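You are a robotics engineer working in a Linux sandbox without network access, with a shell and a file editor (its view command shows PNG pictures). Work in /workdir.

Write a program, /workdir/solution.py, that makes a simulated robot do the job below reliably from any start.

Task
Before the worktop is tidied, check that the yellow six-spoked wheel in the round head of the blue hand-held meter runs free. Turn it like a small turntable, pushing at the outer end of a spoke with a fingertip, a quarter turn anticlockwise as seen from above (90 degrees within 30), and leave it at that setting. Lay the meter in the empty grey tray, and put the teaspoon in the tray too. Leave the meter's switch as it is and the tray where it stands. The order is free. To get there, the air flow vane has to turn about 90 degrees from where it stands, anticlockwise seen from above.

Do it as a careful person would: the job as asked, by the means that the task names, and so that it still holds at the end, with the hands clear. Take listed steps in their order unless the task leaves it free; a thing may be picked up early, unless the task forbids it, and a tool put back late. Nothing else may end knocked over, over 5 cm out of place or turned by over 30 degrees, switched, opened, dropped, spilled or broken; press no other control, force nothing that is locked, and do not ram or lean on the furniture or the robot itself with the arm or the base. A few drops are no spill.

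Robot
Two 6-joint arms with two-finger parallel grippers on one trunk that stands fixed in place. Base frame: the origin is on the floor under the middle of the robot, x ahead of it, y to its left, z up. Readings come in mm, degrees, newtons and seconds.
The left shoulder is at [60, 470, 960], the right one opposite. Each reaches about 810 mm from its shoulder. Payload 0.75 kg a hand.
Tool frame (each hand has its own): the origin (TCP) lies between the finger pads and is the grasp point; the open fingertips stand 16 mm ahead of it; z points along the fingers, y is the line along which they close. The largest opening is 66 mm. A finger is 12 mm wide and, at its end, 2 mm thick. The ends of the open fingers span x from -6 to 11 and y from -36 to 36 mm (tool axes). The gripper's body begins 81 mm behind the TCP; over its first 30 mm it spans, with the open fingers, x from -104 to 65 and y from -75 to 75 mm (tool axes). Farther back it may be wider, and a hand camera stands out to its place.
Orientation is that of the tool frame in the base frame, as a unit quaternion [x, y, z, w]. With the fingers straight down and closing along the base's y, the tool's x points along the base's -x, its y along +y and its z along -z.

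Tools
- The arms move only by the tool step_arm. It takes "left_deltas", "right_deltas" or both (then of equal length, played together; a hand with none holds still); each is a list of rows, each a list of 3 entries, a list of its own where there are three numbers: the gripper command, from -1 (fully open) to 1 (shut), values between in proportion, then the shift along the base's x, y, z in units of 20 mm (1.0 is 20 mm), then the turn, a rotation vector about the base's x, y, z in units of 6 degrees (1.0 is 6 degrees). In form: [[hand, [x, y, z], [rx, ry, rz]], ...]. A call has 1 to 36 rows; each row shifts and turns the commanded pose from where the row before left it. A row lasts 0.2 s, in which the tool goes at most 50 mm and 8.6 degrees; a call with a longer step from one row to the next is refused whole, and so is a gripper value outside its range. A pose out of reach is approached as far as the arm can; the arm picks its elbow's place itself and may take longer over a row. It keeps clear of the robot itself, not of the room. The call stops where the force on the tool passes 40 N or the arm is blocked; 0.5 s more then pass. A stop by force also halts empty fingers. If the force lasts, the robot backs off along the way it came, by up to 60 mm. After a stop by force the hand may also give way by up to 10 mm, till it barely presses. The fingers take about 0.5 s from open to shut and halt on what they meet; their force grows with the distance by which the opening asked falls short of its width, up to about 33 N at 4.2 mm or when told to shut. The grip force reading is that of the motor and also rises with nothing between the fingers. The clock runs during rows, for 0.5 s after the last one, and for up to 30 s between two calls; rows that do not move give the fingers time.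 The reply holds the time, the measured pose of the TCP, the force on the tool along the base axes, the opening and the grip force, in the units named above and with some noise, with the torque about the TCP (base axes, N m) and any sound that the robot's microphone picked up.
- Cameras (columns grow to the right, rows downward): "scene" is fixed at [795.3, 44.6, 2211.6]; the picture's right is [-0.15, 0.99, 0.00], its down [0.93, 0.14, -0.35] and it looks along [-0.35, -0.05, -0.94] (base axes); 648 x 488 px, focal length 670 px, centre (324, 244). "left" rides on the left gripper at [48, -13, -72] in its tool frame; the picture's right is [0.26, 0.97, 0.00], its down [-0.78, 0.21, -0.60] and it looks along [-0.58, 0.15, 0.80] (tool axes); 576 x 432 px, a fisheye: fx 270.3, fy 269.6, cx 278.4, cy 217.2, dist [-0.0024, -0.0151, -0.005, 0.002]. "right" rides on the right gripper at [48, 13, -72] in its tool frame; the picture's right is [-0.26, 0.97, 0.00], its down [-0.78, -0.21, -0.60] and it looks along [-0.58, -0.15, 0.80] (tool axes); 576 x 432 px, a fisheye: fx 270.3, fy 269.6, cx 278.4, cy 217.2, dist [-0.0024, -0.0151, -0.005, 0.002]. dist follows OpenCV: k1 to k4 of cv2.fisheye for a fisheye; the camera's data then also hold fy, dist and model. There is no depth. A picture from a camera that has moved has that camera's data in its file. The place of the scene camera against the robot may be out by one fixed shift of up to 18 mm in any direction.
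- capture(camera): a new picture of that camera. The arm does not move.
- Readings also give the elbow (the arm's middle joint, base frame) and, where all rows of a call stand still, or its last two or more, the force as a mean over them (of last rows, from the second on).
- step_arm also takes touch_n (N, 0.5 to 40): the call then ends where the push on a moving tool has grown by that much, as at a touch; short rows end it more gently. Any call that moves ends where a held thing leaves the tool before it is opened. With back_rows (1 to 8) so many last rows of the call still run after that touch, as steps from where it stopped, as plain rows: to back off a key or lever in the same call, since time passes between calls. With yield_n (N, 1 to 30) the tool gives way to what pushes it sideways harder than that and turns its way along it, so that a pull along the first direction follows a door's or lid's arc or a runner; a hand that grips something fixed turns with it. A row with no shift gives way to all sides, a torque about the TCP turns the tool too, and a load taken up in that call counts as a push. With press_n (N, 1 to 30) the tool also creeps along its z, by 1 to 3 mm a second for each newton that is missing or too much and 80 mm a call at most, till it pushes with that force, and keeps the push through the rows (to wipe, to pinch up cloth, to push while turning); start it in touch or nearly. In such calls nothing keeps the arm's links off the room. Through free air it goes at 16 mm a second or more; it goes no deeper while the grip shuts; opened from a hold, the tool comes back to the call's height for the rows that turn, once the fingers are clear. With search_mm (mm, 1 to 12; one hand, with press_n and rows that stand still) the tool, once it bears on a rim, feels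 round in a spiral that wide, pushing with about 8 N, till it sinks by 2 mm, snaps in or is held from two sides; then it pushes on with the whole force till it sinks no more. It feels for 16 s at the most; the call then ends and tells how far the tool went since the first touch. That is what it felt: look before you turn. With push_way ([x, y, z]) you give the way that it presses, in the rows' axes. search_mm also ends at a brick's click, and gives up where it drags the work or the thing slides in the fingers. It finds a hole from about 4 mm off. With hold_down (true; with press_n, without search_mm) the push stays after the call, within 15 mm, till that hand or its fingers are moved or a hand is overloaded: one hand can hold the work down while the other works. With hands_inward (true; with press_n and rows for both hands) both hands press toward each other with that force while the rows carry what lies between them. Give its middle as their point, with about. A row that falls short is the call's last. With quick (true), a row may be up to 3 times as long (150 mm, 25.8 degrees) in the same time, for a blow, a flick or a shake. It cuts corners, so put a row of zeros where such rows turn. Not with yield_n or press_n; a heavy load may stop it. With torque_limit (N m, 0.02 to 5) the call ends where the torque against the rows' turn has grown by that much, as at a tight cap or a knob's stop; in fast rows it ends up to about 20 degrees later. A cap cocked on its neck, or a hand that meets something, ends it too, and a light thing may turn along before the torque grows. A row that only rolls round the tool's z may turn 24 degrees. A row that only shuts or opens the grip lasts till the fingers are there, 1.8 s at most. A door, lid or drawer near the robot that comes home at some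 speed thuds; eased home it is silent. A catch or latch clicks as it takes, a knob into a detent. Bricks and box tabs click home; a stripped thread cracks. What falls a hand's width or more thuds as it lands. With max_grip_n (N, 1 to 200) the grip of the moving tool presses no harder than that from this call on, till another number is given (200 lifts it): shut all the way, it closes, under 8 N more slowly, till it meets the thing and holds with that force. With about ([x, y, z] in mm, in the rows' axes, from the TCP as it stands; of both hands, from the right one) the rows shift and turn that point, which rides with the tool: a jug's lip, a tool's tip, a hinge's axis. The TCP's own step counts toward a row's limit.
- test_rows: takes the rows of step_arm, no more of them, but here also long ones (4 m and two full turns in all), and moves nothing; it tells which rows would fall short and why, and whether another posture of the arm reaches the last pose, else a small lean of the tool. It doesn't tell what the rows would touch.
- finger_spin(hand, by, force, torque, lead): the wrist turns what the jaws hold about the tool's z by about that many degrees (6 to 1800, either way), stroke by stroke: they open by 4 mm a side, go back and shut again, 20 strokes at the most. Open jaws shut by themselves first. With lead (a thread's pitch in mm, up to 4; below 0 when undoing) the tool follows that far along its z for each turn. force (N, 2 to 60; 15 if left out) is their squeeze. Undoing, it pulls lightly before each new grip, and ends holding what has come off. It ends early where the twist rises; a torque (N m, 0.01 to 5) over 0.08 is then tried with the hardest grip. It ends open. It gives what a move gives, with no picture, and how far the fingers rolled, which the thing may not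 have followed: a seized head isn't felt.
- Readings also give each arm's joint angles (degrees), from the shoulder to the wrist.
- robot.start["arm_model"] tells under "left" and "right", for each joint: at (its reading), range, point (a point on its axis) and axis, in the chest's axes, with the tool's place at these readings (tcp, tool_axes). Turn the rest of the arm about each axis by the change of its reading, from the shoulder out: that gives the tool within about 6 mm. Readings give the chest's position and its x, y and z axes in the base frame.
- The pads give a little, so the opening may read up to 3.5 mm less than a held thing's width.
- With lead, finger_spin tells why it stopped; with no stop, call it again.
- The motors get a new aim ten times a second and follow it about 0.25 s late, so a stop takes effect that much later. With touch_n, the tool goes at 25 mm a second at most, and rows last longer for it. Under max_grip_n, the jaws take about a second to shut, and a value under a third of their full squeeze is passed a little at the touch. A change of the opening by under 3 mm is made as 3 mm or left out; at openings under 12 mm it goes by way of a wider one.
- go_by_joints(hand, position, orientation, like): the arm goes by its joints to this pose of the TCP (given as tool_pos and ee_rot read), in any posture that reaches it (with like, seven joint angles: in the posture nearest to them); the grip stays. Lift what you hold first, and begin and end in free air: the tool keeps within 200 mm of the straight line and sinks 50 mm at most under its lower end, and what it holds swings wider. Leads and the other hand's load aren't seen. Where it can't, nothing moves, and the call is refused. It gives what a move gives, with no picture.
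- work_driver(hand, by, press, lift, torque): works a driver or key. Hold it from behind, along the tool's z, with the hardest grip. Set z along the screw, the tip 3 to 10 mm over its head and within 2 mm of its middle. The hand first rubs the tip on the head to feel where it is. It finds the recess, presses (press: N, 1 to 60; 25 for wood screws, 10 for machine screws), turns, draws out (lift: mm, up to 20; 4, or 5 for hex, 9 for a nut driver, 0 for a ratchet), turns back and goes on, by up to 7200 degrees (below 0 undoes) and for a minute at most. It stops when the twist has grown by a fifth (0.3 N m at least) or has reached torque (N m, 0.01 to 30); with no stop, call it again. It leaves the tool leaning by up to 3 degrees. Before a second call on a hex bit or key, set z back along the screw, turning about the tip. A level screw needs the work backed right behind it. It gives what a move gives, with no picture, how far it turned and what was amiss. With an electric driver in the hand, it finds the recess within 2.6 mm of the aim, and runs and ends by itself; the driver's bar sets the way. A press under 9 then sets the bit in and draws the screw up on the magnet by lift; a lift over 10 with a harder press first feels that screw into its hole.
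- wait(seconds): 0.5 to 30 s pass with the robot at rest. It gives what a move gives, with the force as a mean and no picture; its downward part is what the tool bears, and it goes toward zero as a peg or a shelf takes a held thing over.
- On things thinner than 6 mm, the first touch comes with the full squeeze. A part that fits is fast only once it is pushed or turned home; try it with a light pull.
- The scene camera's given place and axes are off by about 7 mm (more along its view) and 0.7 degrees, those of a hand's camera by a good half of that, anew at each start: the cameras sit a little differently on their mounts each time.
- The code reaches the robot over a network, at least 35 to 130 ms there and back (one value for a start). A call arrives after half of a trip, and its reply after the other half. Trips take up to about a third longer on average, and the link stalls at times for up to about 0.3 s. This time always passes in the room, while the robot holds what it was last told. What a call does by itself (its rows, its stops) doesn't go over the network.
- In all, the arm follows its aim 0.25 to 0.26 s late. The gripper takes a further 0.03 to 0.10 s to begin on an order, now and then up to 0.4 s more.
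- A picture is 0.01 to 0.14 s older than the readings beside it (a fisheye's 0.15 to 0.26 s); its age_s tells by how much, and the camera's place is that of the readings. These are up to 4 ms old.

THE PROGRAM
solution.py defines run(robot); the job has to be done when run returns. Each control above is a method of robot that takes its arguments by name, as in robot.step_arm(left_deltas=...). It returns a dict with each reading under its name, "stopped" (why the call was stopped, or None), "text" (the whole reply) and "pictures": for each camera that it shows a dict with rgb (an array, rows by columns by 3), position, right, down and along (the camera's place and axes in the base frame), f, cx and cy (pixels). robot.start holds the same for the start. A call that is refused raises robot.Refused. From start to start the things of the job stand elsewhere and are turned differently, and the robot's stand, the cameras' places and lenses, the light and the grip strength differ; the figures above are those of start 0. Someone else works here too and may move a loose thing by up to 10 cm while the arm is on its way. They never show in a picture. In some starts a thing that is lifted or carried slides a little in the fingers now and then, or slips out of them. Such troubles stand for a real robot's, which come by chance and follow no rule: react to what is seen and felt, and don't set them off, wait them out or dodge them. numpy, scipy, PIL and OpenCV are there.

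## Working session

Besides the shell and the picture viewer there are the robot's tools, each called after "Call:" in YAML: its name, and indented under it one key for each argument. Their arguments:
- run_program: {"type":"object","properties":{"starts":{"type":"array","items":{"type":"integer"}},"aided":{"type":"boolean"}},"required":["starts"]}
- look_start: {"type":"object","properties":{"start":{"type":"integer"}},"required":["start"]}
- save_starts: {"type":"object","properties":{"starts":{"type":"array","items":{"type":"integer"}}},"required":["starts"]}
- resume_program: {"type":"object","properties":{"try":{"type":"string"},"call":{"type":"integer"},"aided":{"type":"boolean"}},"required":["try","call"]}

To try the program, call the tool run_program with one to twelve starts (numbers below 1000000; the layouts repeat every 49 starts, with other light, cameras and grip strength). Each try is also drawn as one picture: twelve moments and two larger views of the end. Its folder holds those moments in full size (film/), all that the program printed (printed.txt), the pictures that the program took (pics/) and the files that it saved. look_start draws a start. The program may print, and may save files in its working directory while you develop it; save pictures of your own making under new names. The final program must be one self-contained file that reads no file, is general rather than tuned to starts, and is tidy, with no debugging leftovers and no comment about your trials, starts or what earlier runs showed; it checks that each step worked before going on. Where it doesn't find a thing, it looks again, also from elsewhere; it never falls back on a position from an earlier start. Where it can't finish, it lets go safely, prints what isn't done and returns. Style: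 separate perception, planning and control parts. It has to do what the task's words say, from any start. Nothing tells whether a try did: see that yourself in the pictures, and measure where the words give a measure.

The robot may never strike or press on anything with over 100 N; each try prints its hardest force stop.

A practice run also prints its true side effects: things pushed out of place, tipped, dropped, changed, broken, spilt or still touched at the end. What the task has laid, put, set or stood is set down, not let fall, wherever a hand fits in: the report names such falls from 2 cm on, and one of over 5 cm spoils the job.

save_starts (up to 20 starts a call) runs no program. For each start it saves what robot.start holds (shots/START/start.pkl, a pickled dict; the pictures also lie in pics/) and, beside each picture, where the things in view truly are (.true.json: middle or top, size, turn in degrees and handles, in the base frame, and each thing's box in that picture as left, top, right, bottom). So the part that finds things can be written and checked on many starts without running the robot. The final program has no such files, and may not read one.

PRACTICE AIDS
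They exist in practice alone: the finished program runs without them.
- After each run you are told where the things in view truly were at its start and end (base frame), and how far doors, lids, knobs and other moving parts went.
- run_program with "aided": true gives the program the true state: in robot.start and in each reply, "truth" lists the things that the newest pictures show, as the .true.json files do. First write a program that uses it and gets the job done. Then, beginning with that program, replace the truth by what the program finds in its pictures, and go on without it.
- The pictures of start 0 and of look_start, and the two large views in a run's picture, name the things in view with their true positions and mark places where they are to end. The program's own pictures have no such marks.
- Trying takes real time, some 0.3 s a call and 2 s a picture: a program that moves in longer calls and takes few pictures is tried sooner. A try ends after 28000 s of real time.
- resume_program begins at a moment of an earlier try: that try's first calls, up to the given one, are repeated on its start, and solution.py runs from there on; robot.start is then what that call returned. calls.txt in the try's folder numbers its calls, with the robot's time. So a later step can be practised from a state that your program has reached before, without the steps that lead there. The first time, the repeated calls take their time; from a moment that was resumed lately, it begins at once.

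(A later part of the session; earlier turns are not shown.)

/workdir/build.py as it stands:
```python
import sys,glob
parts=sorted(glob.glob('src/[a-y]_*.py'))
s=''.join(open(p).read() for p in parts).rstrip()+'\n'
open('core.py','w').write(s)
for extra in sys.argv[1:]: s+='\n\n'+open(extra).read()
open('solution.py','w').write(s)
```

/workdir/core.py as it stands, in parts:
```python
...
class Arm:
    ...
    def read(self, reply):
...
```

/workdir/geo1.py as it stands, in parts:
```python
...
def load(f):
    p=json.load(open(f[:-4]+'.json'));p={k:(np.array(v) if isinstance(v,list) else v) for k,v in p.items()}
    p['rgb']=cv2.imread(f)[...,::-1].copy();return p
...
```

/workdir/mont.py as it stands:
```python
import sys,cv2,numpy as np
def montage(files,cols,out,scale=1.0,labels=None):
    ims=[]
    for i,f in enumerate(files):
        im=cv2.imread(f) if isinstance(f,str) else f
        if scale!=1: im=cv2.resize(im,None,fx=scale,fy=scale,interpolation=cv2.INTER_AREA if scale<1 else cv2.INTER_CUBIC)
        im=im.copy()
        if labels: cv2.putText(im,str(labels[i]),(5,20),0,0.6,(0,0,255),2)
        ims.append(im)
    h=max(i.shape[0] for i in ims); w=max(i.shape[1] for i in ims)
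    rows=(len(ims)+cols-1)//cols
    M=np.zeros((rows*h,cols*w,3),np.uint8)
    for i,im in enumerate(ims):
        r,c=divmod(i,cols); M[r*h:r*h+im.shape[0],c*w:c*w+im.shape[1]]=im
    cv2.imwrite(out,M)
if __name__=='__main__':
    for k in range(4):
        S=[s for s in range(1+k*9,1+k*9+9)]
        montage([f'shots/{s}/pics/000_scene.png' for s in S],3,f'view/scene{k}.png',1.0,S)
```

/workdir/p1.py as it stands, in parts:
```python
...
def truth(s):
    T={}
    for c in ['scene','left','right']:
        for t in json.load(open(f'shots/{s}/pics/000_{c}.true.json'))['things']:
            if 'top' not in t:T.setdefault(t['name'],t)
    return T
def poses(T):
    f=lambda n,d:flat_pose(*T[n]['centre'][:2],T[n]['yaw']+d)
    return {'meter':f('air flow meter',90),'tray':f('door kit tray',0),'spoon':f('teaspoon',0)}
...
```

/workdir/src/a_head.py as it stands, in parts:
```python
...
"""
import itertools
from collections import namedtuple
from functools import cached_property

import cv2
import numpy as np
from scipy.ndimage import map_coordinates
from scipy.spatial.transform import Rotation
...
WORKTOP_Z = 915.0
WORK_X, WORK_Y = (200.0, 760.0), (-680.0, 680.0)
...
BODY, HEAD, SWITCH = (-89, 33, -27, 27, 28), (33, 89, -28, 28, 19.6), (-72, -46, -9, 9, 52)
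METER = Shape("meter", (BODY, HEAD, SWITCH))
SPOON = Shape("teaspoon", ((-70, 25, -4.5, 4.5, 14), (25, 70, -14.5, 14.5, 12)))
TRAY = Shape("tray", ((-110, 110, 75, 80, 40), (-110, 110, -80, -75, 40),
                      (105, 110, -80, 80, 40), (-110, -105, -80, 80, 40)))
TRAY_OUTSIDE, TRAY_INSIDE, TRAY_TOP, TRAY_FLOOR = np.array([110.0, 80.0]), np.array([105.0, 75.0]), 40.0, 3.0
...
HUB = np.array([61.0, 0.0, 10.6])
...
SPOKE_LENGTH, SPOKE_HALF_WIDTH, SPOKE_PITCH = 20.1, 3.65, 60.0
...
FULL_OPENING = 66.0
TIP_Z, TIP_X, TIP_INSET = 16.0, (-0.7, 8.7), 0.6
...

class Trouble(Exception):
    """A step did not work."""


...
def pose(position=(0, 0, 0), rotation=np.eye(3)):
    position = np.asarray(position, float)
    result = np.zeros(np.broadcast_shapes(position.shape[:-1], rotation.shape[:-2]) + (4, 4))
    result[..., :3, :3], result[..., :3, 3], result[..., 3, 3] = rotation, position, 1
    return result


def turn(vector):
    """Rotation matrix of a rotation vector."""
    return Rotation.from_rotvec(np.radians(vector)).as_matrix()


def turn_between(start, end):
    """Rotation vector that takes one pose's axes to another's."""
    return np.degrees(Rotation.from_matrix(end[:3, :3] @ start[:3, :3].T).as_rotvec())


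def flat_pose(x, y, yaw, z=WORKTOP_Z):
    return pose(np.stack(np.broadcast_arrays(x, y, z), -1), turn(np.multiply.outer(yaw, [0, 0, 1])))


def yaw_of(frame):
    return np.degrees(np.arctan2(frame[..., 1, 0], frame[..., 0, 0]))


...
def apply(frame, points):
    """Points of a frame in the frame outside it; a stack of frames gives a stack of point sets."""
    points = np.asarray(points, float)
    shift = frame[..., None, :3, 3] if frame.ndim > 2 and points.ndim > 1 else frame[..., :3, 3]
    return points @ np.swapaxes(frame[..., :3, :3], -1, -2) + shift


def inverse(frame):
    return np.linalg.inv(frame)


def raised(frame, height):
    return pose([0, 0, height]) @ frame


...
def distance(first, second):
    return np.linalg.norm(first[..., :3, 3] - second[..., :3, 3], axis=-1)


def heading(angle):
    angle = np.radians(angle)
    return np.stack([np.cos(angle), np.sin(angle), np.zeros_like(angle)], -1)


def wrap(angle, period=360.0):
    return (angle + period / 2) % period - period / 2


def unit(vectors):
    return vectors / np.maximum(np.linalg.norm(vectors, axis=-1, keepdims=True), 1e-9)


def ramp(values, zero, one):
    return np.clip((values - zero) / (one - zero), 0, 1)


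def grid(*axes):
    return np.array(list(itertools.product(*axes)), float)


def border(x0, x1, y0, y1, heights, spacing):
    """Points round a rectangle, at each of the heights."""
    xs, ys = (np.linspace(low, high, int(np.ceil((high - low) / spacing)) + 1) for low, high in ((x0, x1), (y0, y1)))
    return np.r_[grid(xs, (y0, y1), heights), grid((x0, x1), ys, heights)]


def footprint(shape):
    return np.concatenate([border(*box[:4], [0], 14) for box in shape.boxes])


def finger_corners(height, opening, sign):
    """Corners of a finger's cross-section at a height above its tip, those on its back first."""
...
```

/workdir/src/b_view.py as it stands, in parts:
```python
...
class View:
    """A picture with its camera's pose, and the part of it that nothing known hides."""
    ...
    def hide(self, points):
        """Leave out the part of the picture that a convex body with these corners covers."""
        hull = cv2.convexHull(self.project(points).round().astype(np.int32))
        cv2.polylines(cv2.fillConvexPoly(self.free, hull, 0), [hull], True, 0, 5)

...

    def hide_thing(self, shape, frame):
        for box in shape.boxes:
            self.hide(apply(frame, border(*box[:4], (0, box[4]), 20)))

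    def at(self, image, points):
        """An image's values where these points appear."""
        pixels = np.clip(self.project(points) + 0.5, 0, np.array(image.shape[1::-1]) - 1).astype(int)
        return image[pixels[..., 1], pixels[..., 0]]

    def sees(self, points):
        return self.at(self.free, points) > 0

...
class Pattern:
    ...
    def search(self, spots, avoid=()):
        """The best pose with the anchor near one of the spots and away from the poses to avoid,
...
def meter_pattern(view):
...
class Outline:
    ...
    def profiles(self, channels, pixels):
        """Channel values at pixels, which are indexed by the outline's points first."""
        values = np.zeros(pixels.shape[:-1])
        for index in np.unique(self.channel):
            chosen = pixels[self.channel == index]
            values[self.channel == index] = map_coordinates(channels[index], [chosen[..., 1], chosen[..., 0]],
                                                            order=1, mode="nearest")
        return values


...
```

View /workdir/view/a.png

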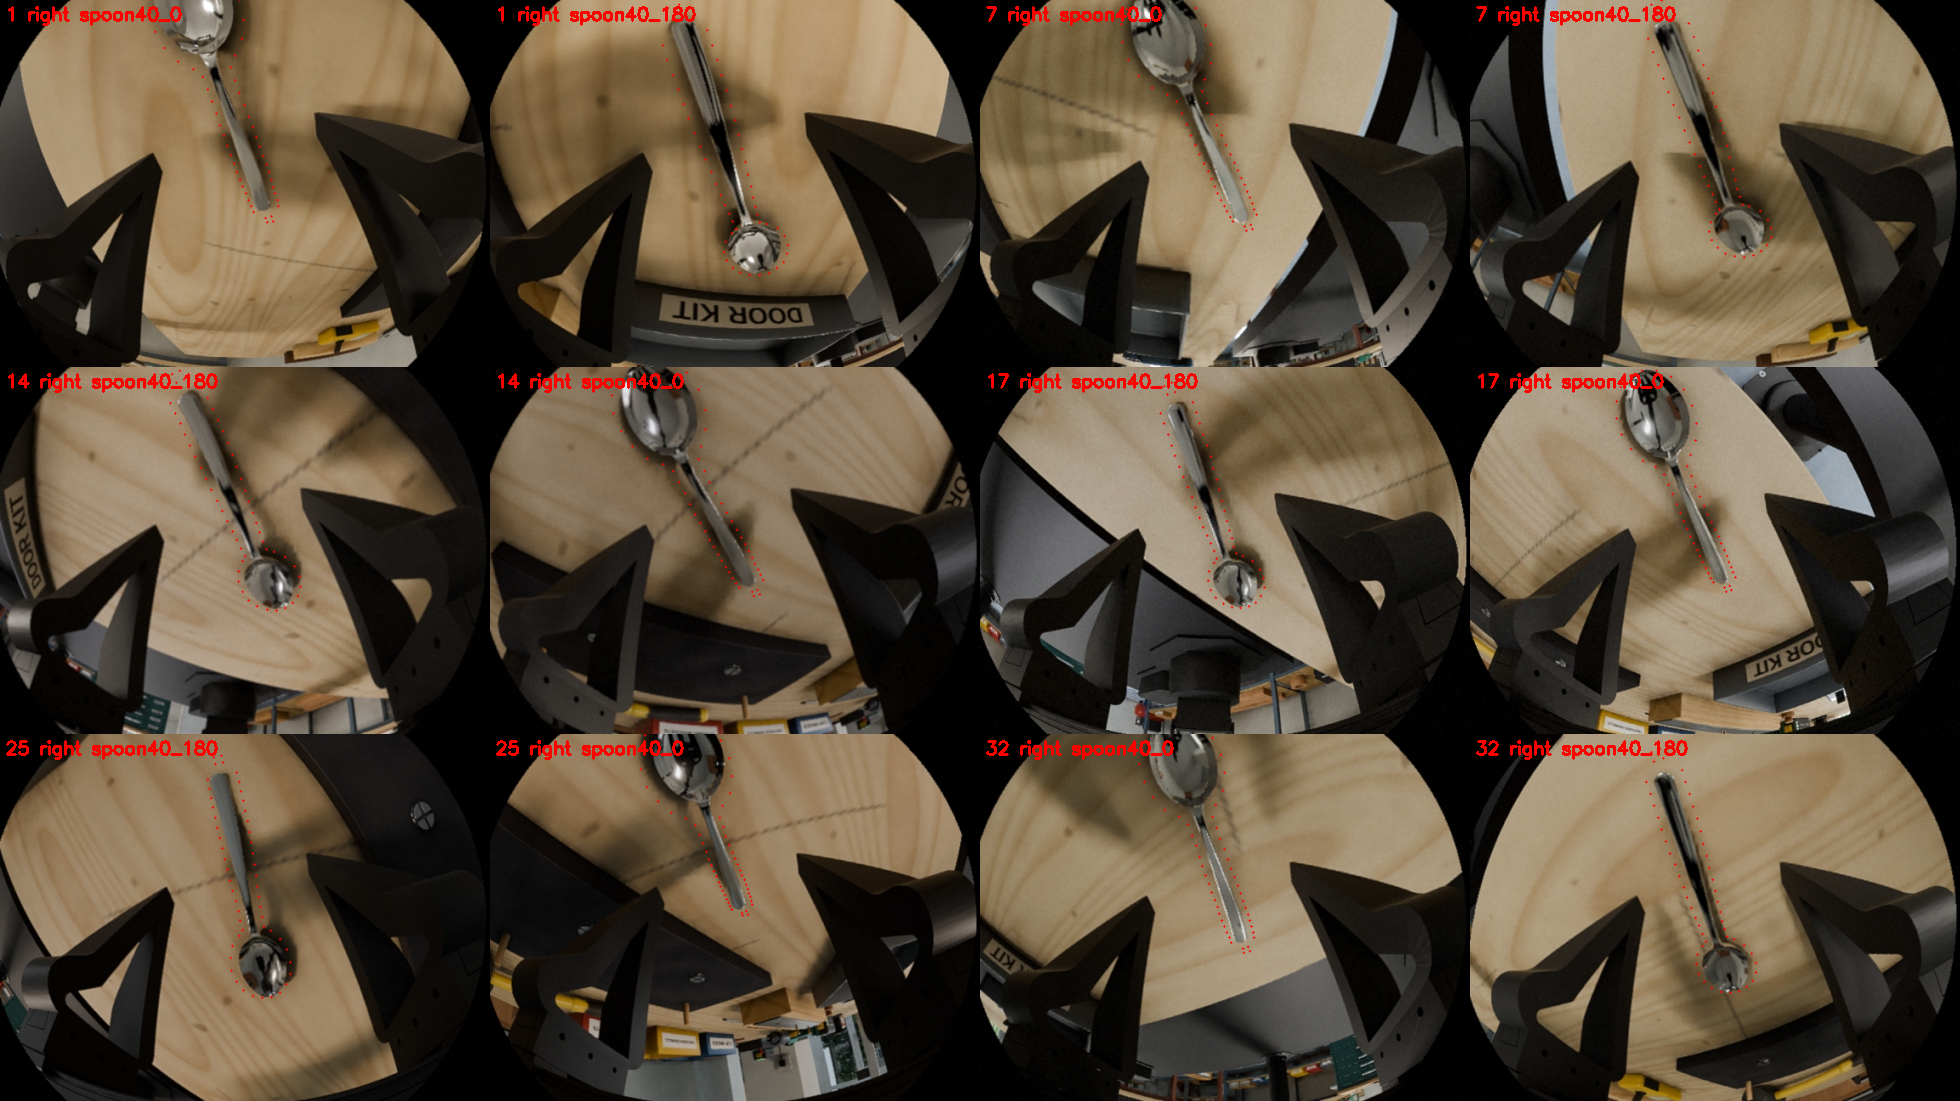

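```bash
cd /workdir && python - <<'E'
p='src/b_view.py';s=open(p).read()
old=s[s.index('    def hide_thing'):s.index('    def at(self')]
new='''    def hide_thing(self, shape, frame):
        self.hide(apply(frame, np.concatenate([border(*box[:4], (0, box[4]), 20) for box in shape.boxes])))

'''
s=s.replace(old,new);open(p,'w').write(s)
E
cat > src/d_world.py <<'E'


class World:
    """Where the things are, and what else stands on the worktop."""

    CELL, CORNER, CELLS = 5.0, np.array([100.0, -800.0]), (170, 320)

    def __init__(self):
        self.poses = {}
        self.room = self.footing = np.zeros(self.CELLS)

    def map_worktop(self, view):
        """Measure for each cell how far off other things are (room), and bare wood ends (footing)."""
        cells = np.insert(self.CORNER + self.CELL * np.indices(self.CELLS).transpose(1, 2, 0), 2, WORKTOP_Z, 2)
        in_picture = view.sees(cells)
        for shape, frame in self.poses.items():
            view.hide_thing(shape, frame)
        covered = ndimage.binary_dilation(in_picture & ~view.sees(cells), iterations=2)
        wooden = view.at(view.woodiness * ramp(view.shade, 0.5, 0.7), cells) > 0.5
        patches, _ = ndimage.label(ndimage.binary_opening(in_picture & wooden, iterations=2))
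        largest = patches == 1 + np.bincount(patches.ravel(), minlength=2)[1:].argmax()
        worktop = np.zeros(self.CELLS, np.uint8)
        if largest.any():
            cv2.fillConvexPoly(worktop, cv2.convexHull(cv2.findNonZero(largest.astype(np.uint8))), 1)
        worktop = ndimage.binary_erosion(worktop, iterations=2)
        clutter = ndimage.binary_opening(worktop & ~wooden & ~covered)
        self.room = self.CELL * ndimage.distance_transform_edt(~clutter)
        self.footing = self.CELL * ndimage.distance_transform_edt(worktop)

    def at(self, layer, points):
        cells = np.clip((points[..., :2] - self.CORNER) / self.CELL + 0.5, 0, np.array(self.CELLS) - 1).astype(int)
        return layer[cells[..., 0], cells[..., 1]]

    def obstacles(self, without):
        return [(box, frame) for shape, frame in self.poses.items() if shape is not without for box in shape.boxes]

    def clutter_gap(self, points):
        """How far points are beside the unknown things, and how far above them."""
        return np.maximum(self.at(self.room, points) - CLUTTER_MARGIN, 0), points[..., 2] - WORKTOP_Z - CLUTTER_HEIGHT

    def over_tray(self, points, margin=0.0):
        return (np.abs(apply(inverse(self.poses[TRAY]), points)[..., :2]) < TRAY_OUTSIDE + margin).all(-1)

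    def in_tray(self, shape):
        return self.over_tray(apply(self.poses[shape], footprint(shape))).all()

    def rest_height(self, shape, frame):
        """The height of the surface that a thing lies on at this place."""
        return WORKTOP_Z + TRAY_FLOOR * (shape is not TRAY and TRAY in self.poses and self.over_tray(frame[:3, 3]))
E
cat > src/e_kin.py <<'E'


# ======================================================================================
# Planning
# ======================================================================================

class Kinematics:
    """One arm's six moving joints, from the model that the robot gives."""

    def __init__(self, start, side):
        model = start["arm_model"][side]
        chest = pose(start["chest position"], np.array(start["chest axes"]).T)
        self.moving = [i for i, (low, high) in enumerate(model["range"]) if high > low]
        self.rest = np.array(model["at"])[self.moving]
        self.limits = np.array(model["range"])[self.moving]
        self.points = apply(chest, model["point"])[self.moving]
        self.axes = unit(np.array(model["axis"])[self.moving] @ chest[:3, :3].T)
        self.tool = chest @ pose(model["tcp"], Rotation.from_matrix(np.array(model["tool_axes"]).T).as_matrix())
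        self.shoulder, elbow, _, wrist = self.points[1:5]
        self.hand_length = np.linalg.norm(self.tool[:3, 3] - wrist)
        self.arm_length = np.linalg.norm(elbow - self.shoulder) + np.linalg.norm(wrist - elbow)

    def forward(self, joints):
        """The tool's pose, and how it shifts and turns for a degree of each joint."""
        chain, axes, points = np.eye(4), [], []
        for axis, point, rotation in zip(self.axes, self.points, turn(self.axes * (joints - self.rest)[:, None])):
            axes.append(chain[:3, :3] @ axis)
            points.append(apply(chain, point))
            chain = chain @ pose(point - rotation @ point, rotation)
        tool = chain @ self.tool
        return tool, np.c_[np.radians(np.cross(axes, tool[:3, 3] - np.array(points))), axes].T

    def solve(self, target, joints):
        """Joint angles for a tool pose, near the given ones."""
        joints = np.array(joints, float)
        for _ in range(40):
            tool, slopes = self.forward(joints)
            error = np.r_[target[:3, 3] - tool[:3, 3], turn_between(tool, target)]
            step = np.linalg.solve(slopes.T @ slopes + 1e-4 * np.eye(6), slopes.T @ error)
            joints += step * min(1, 20 / max(np.abs(step).max(), 1e-9))
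            if np.abs(step).max() < 1e-3:
                break
        return joints

    def wrist(self, tools):
        """Where the wrist is, seen from the shoulder."""
        return tools[..., :3, 3] - self.hand_length * tools[..., :3, 2] - self.shoulder

    def slack(self, tools):
        """How far the arm is from being stretched straight at these tool poses."""
        return self.arm_length - np.linalg.norm(self.wrist(tools), axis=-1)

    def roll(self, tools):
        """Nearly the last joint's angle at these tool poses: 0 with the camera toward the shoulder."""
        back = self.wrist(tools) * [-1, -1, 0]
        return np.degrees(np.arctan2((back * tools[..., :3, 1]).sum(-1), (back * tools[..., :3, 0]).sum(-1)))

    def within_reach(self, tool):
        """The pose, drawn level toward the shoulder if it is out of reach."""
        wrist = self.wrist(tool)
        excess = np.hypot(*wrist[:2]) - np.sqrt((self.arm_length - LEAST_SLACK) ** 2 - wrist[2] ** 2)
        return pose(-max(excess, 0) * unit(wrist * [1, 1, 0])) @ tool

    def path(self, start, end, step):
        """Tool poses on the straight line between two, turning the way round that the last joint allows."""
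        paths = []
        for spin in wrap(yaw_of(end) - yaw_of(start)) + np.array([0, -360, 360]):
            spun = turn([0, 0, spin]) @ start[:3, :3]
            lean = turn_between(pose(rotation=spun), end)
            count = np.ceil(max(distance(start, end) / step, (abs(spin) + np.linalg.norm(lean)) / 7, 1))
            shares = np.linspace(0, 1, int(count) + 1)[:, None]
            paths.append(pose(start[:3, 3] + shares * (end[:3, 3] - start[:3, 3]),
                              turn((shares - 1) * [0, 0, spin]) @ turn(shares * lean) @ spun))
        return next((path[1:] for path in paths if np.abs(np.diff(self.roll(path))).max() < 180), paths[0][1:])

    def lookout(self, point, height):
        """A tool pose from which the hand's camera sees a point on the worktop."""
        back = (self.shoulder - point) * [1, 1, 0]
        for away in range(0, 400, 10):
            tool = pose(np.r_[point[:2], WORKTOP_Z + height] + away * unit(back),
                        hand_down(np.degrees(np.arctan2(back[1], back[0])), min(away / 12, 20)))
            if self.slack(tool) > 25:
                break
        return tool


def hand_down(yaw, pitch=0.0):
    """Tool axes with the fingers down and the camera on the side that yaw points to; pitch leans
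    the hand toward that side."""
    return turn(np.multiply.outer(yaw, [0, 0, 1])) @ turn(np.multiply.outer(pitch, [0, 1, 0])) @ np.diag([1.0, -1, -1])
E
cat > src/f_plan.py <<'E'


def finger_points(opening, signs=(1, -1)):
    return np.concatenate([finger_corners(height, opening, sign) for height in range(0, 61, 10) for sign in signs])


def hand_points():
    return np.r_[border(-104, 65, -75, 75, [-81], 25), border(35, 65, -35, 35, [-59], 18)]


def gaps(points, obstacles):
    """For each box, how far the points are beside it and how far above it."""
    for (x0, x1, y0, y1, top), frame in obstacles:
        x, y, z = np.moveaxis(apply(inverse(frame), points), -1, 0)
        yield np.hypot(x - np.clip(x, x0, x1), y - np.clip(y, y0, y1)), z - top


def clearance(found_gaps):
    """The least distance within each set of points."""
    return reduce(np.minimum, (np.hypot(beside, np.maximum(above, 0)).min(-1) for beside, above in found_gaps), np.inf)


def ease(world, kinematics, tools, fingers, obstacles, rise):
    """How well an arm can come straight down to these tool poses from some way above, from 0 to 1."""
    slack = kinematics.slack(raised(tools, rise))
    scores = np.sqrt(ramp(slack, LEAST_SLACK, 35) * ramp(np.abs(kinematics.roll(tools)), 160, 140))
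    possible = scores > 0
    hand, fingers = apply(tools[possible], hand_points()), apply(tools[possible], fingers)
    scores[possible] *= (ramp(clearance(gaps(fingers, obstacles)), 1, 11) * ramp(clearance(gaps(hand, obstacles)), 3, 15)
                         * (0.3 + 0.7 * ramp(clearance([world.clutter_gap(hand)]), 0, 12)))
    return scores


class Stroke(namedtuple("Stroke", "side finger pitch start end")):
    """A push round the wheel between two angles of the meter's frame. One finger goes inside the
    ring with its pad outward, leaning so that a corner of its tip drops between two spokes."""

    def tip(self, opening):
        return np.array([np.interp(self.pitch, (-1, 1), TIP_X), -self.finger * (opening / 2 - TIP_INSET), TIP_Z])

    def tool(self, angle, height, opening=PUSH_OPENING):
        """The tool's pose in the meter's frame, with the tip at a height above the spokes."""
        axes = hand_down(angle + 90 * self.finger, self.pitch)
        return pose(HUB + PUSH_RADIUS * heading(angle) + [0, 0, height] - axes @ self.tip(opening), axes)


def plan_stroke(world, kinematics, spoke, wanted):
    """The best stroke for turning the wheel by about this much, given the angle of a spoke."""
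    meter, way = world.poses[METER], np.sign(wanted)
    obstacles = world.obstacles(METER) + [(BODY, meter), (SWITCH, meter)]
    leans = {22: 1.0, 15: 0.8, 0: 0.4, -15: 0.2, -25: 0.2}
    sweeps = np.linspace(0, wanted + 8 * way, 12)
    best = (0, None)
    for side, finger, lean, gap in itertools.product(kinematics, (-1, 1), leans, range(6)):
        start = wrap(spoke + SPOKE_PITCH * (gap + 0.5) + 5 * way * np.sign(lean))
        stroke = Stroke(side, finger, finger * way * lean, start, start)
        scores = ease(world, kinematics[side], meter @ stroke.tool(start + sweeps, 0),
                      finger_points(PUSH_OPENING, [finger]), obstacles, 25)
        scores = leans[lean] * np.minimum.accumulate(scores) * np.linspace(0, 1, len(sweeps)) ** 1.5
        scores[np.abs(sweeps) < 20] = 0
        if scores.max() > best[0]:
            best = scores.max(), stroke._replace(end=start + sweeps[scores.argmax()])
    if best[1] is None:
        raise Trouble("no fingertip can get at the wheel")
    return best[1]


def grasps(shape):
    """Tool poses in a thing's frame for holding it, and how good a hold each gives."""
    grip = GRIPS[shape]
    along, flip, pitch = grid(grip.along, (0, 180), (0, 12, -12, 20, -20, 27, -27, 34)).T
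    axes = hand_down(flip, pitch)
    tips = apply(pose(rotation=axes), finger_corners(0, 0, 1))
    tools = pose(np.c_[along - tips[..., 0].mean(1), 0 * along, grip.tip_height - tips[..., 2].min(1)], axes)
    above_it = clearance(gaps(apply(tools, hand_points()), [(box, np.eye(4)) for box in shape.boxes]))
    return tools, ramp(above_it, 3, 12) * (1 - (pitch / 70) ** 2) * (1 - np.abs(along - grip.along[0]) / 100)


def tray_places(world, shape):
    """Poses for a thing on the tray's floor, and how good each is. The spoon may be rolled a little."""
    rolls = (0, 12, -12, 24, -24) if shape is SPOON else (0,)
    xs = (0, 20, -20) if shape is SPOON else (0, 5, -5)
    x, y, flip, yaw, roll = grid(xs, np.arange(-56, 57, 7), (0, 180), (0, 12, -12, 24, -24), rolls).T
    tray = world.poses[TRAY]
    places = tray @ flat_pose(x, y, flip + yaw, TRAY_FLOOR) @ pose(rotation=turn(np.outer(roll, (1, 0, 0))))
    outline = apply(places, footprint(shape))
    merit = (world.over_tray(outline).all(1) * ramp(clearance(gaps(outline, world.obstacles(shape))), 3, 14)
             * (1 - np.abs(roll) / 80) * (1 - np.abs(yaw) / 200) * (1 - np.abs(x) / 200))
    return places[merit > 0], merit[merit > 0]


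def worktop_places(world, shape):
    """Free poses for a thing on the worktop, and how good each is."""
    places = flat_pose(*grid(np.arange(280, 600, 25), np.arange(-400, 401, 25), np.arange(0, 360, 20)).T)
    outline = apply(places, footprint(shape))
    merit = (~world.over_tray(outline).any(1) * ramp(clearance(gaps(outline, world.obstacles(shape))), 12, 25)
             * ramp(world.at(world.room, outline).min(1), 35, 55) * ramp(world.at(world.footing, outline).min(1), 0, 15))
    return places[merit > 0], merit[merit > 0]


def ease_of_holding(world, kinematics, shape, places, holds, opening):
    """ease() for each of a thing's places (rows) and each hold on it (columns)."""
    return ease(world, kinematics, places[:, None] @ holds, finger_points(opening), world.obstacles(shape), CARRY_HEIGHT)


def room_for_spoon(world, kinematics, meter_places):
    """How well the spoon can go into the tray beside the meter at each of these places."""
    tray_only = copy.copy(world)
    tray_only.poses = {TRAY: world.poses[TRAY]}
    (places, merit), (holds, hold_merit) = tray_places(tray_only, SPOON), grasps(SPOON)
    opening = GRIPS[SPOON].release
    scores = hold_merit * np.max([ease_of_holding(tray_only, arm, SPOON, places, holds, opening)
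                                  for arm in kinematics.values()], 0)
    best, holds = merit * scores.max(1), holds[scores.argmax(1)]
    points = np.concatenate([apply(places, footprint(SPOON)), apply(places @ holds, finger_points(opening))], 1)
    points, best = points[best > 0], best[best > 0]
    return np.array([(best * ramp(clearance(gaps(points, [(box, place) for box in METER.boxes])), 3, 14)).max(initial=0)
                     for place in meter_places])


def goal_places(world, kinematics, shape):
    places, merit = tray_places(world, shape)
    if shape is METER and not (SPOON in world.poses and world.in_tray(SPOON)):
        merit = merit * (0.1 + 0.9 * room_for_spoon(world, kinematics, places))
    return places, merit


Carry = namedtuple("Carry", "score side hold place")


def plan_carry(world, kinematics, shape, goals):
    """The best way to take a thing to one of the goals, or else to a place on the worktop from
    which a second carry gets it there."""
    holds, hold_merit = grasps(shape)
    grip = GRIPS[shape]

    def eases(places, opening, merit=np.ones(1)):
        return np.array([merit[:, None] * ease_of_holding(world, arm, shape, places, holds, opening)
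                         for arm in kinematics.values()])

    def best(scores, places):
        side, place, hold = np.unravel_index(scores.argmax(), scores.shape)
        return Carry(scores.max(), list(kinematics)[side], holds[hold], places[place])

    if not len(goals[0]):
        raise Trouble("there is no room for the %s" % shape.name)
    pick = eases(world.poses[shape][None], grip.opening) * hold_merit
    put = eases(goals[0], grip.release, goals[1])
    carry = best(pick * put, goals[0])
    if carry.score < 0.5 * (put * hold_merit).max():
        stops, merit = worktop_places(world, shape)
        if len(stops):
            between = eases(stops, grip.opening, merit)
            onward = (between * hold_merit * put.max(1, keepdims=True)).max((0, 2))
            carry = max(carry, best(0.5 * pick * between * onward[:, None], stops), key=lambda option: option.score)
    if carry.score <= 0:
        raise Trouble("no arm can take the %s there" % shape.name)
    return carry


def carry_path(world, kinematics, shape, hold, start, end):
    """Tool poses that take a held thing from one pose to another, just clear of what lies between."""
    tools = kinematics.path(start @ hold, end @ hold, 22)
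    points = apply(tools, np.r_[apply(inverse(hold), footprint(shape)), hand_points()])
    lifts = np.max([np.where(beside < 15, CARRY_MARGIN - above, 0).max(1)
                    for beside, above in [*gaps(points, world.obstacles(shape)), world.clutter_gap(points)]], 0)
    lifts = ndimage.maximum_filter1d(np.maximum(lifts, 0), 3)
    return pose(np.outer(lifts, (0, 0, 1))) @ tools
E
python - <<'E'
p='/workdir/src/a_head.py';s=open(p).read()
s=s.replace('''import itertools
from collections import namedtuple
from functools import cached_property
''','''import copy
import itertools
from collections import namedtuple
from functools import cached_property, reduce
''').replace('from scipy.ndimage import map_coordinates','from scipy import ndimage')
s=s.replace('''

class Trouble''','''
# How a thing is held: where along it, the fingertips' height, the openings for taking it and for
# letting go, and the range of openings that mean it is in the hand.
Grip = namedtuple("Grip", "along tip_height opening release held")
GRIPS = {METER: Grip((-8, -22, 6), 7.0, FULL_OPENING, 63.0, (48.0, 60.0)),
         SPOON: Grip((-15, -30), 0.0, 30.0, 20.0, (1.5, 12.0))}
PUSH_OPENING, PUSH_RADIUS = 22.0, 16.0
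CARRY_MARGIN = 14.0
CARRY_HEIGHT = TRAY_TOP + CARRY_MARGIN
CLUTTER_HEIGHT, CLUTTER_MARGIN = 60.0, 20.0
LEAST_SLACK = 6.0


class Trouble''')
open(p,'w').write(s)
p='/workdir/src/b_view.py';s=open(p).read()
s=s.replace('''map_coordinates(channels[index], [chosen[..., 1], chosen[..., 0]],
                                                            order=1, mode="nearest")''','''ndimage.map_coordinates(
                channels[index], [chosen[..., 1], chosen[..., 0]], order=1, mode="nearest")''')
open(p,'w').write(s)
E
python build.py && cat > q1.py <<'E'
from p1 import *
from mont import montage
SH={'meter':METER,'tray':TRAY,'spoon':SPOON}
def world_of(s,pic=None,T=None):
    st=pickle.load(open(f'shots/{s}/start.pkl','rb'));P=poses(T or truth(s))
    pic=pic or st['pictures']['scene'];v=View(pic)
    F,_=meter_pattern(v).search(grid(np.arange(*WORK_X,5),np.arange(*WORK_Y,5),[915]))
    shift=(P['meter'][:3,3]-F[:3,3])*[1,1,0];v=View(pic,pose(shift)@v.camera)
    w=World();w.poses={SH[n]:P[n] for n in P};w.map_worktop(v)
    return w,{sd:Kinematics(st,sd) for sd in('left','right')},v
if __name__=='__main__':
    ims=[];lab=[]
    A=[(s,)+(lambda e:(e[1],e[6]))(pickle.load(open(f'runs/009_start{s}/log.pkl','rb'))[0]) for s in [1,7,14,17,25,32]]+[(s,) for s in (0,3,9,12,13,22)]
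    for a in A:
        w,K,v=world_of(*a)
        cells=np.insert(w.CORNER+w.CELL*np.indices(w.CELLS).transpose(1,2,0),2,WORKTOP_Z,2)
        im=np.ascontiguousarray(v.at(v.rgb,cells)[...,::-1]).astype(np.uint8)
        im[w.room==0]=(0,0,255);im[w.footing==5]=(0,255,0);im[(w.room>17)&(w.room<23)]=(255,0,255)
        ims.append(im[::-1,::-1]);lab.append(a[0])
    montage(ims,3,'view/a.png',2,lab)
E
python q1.py
```

```text
(no output)
```

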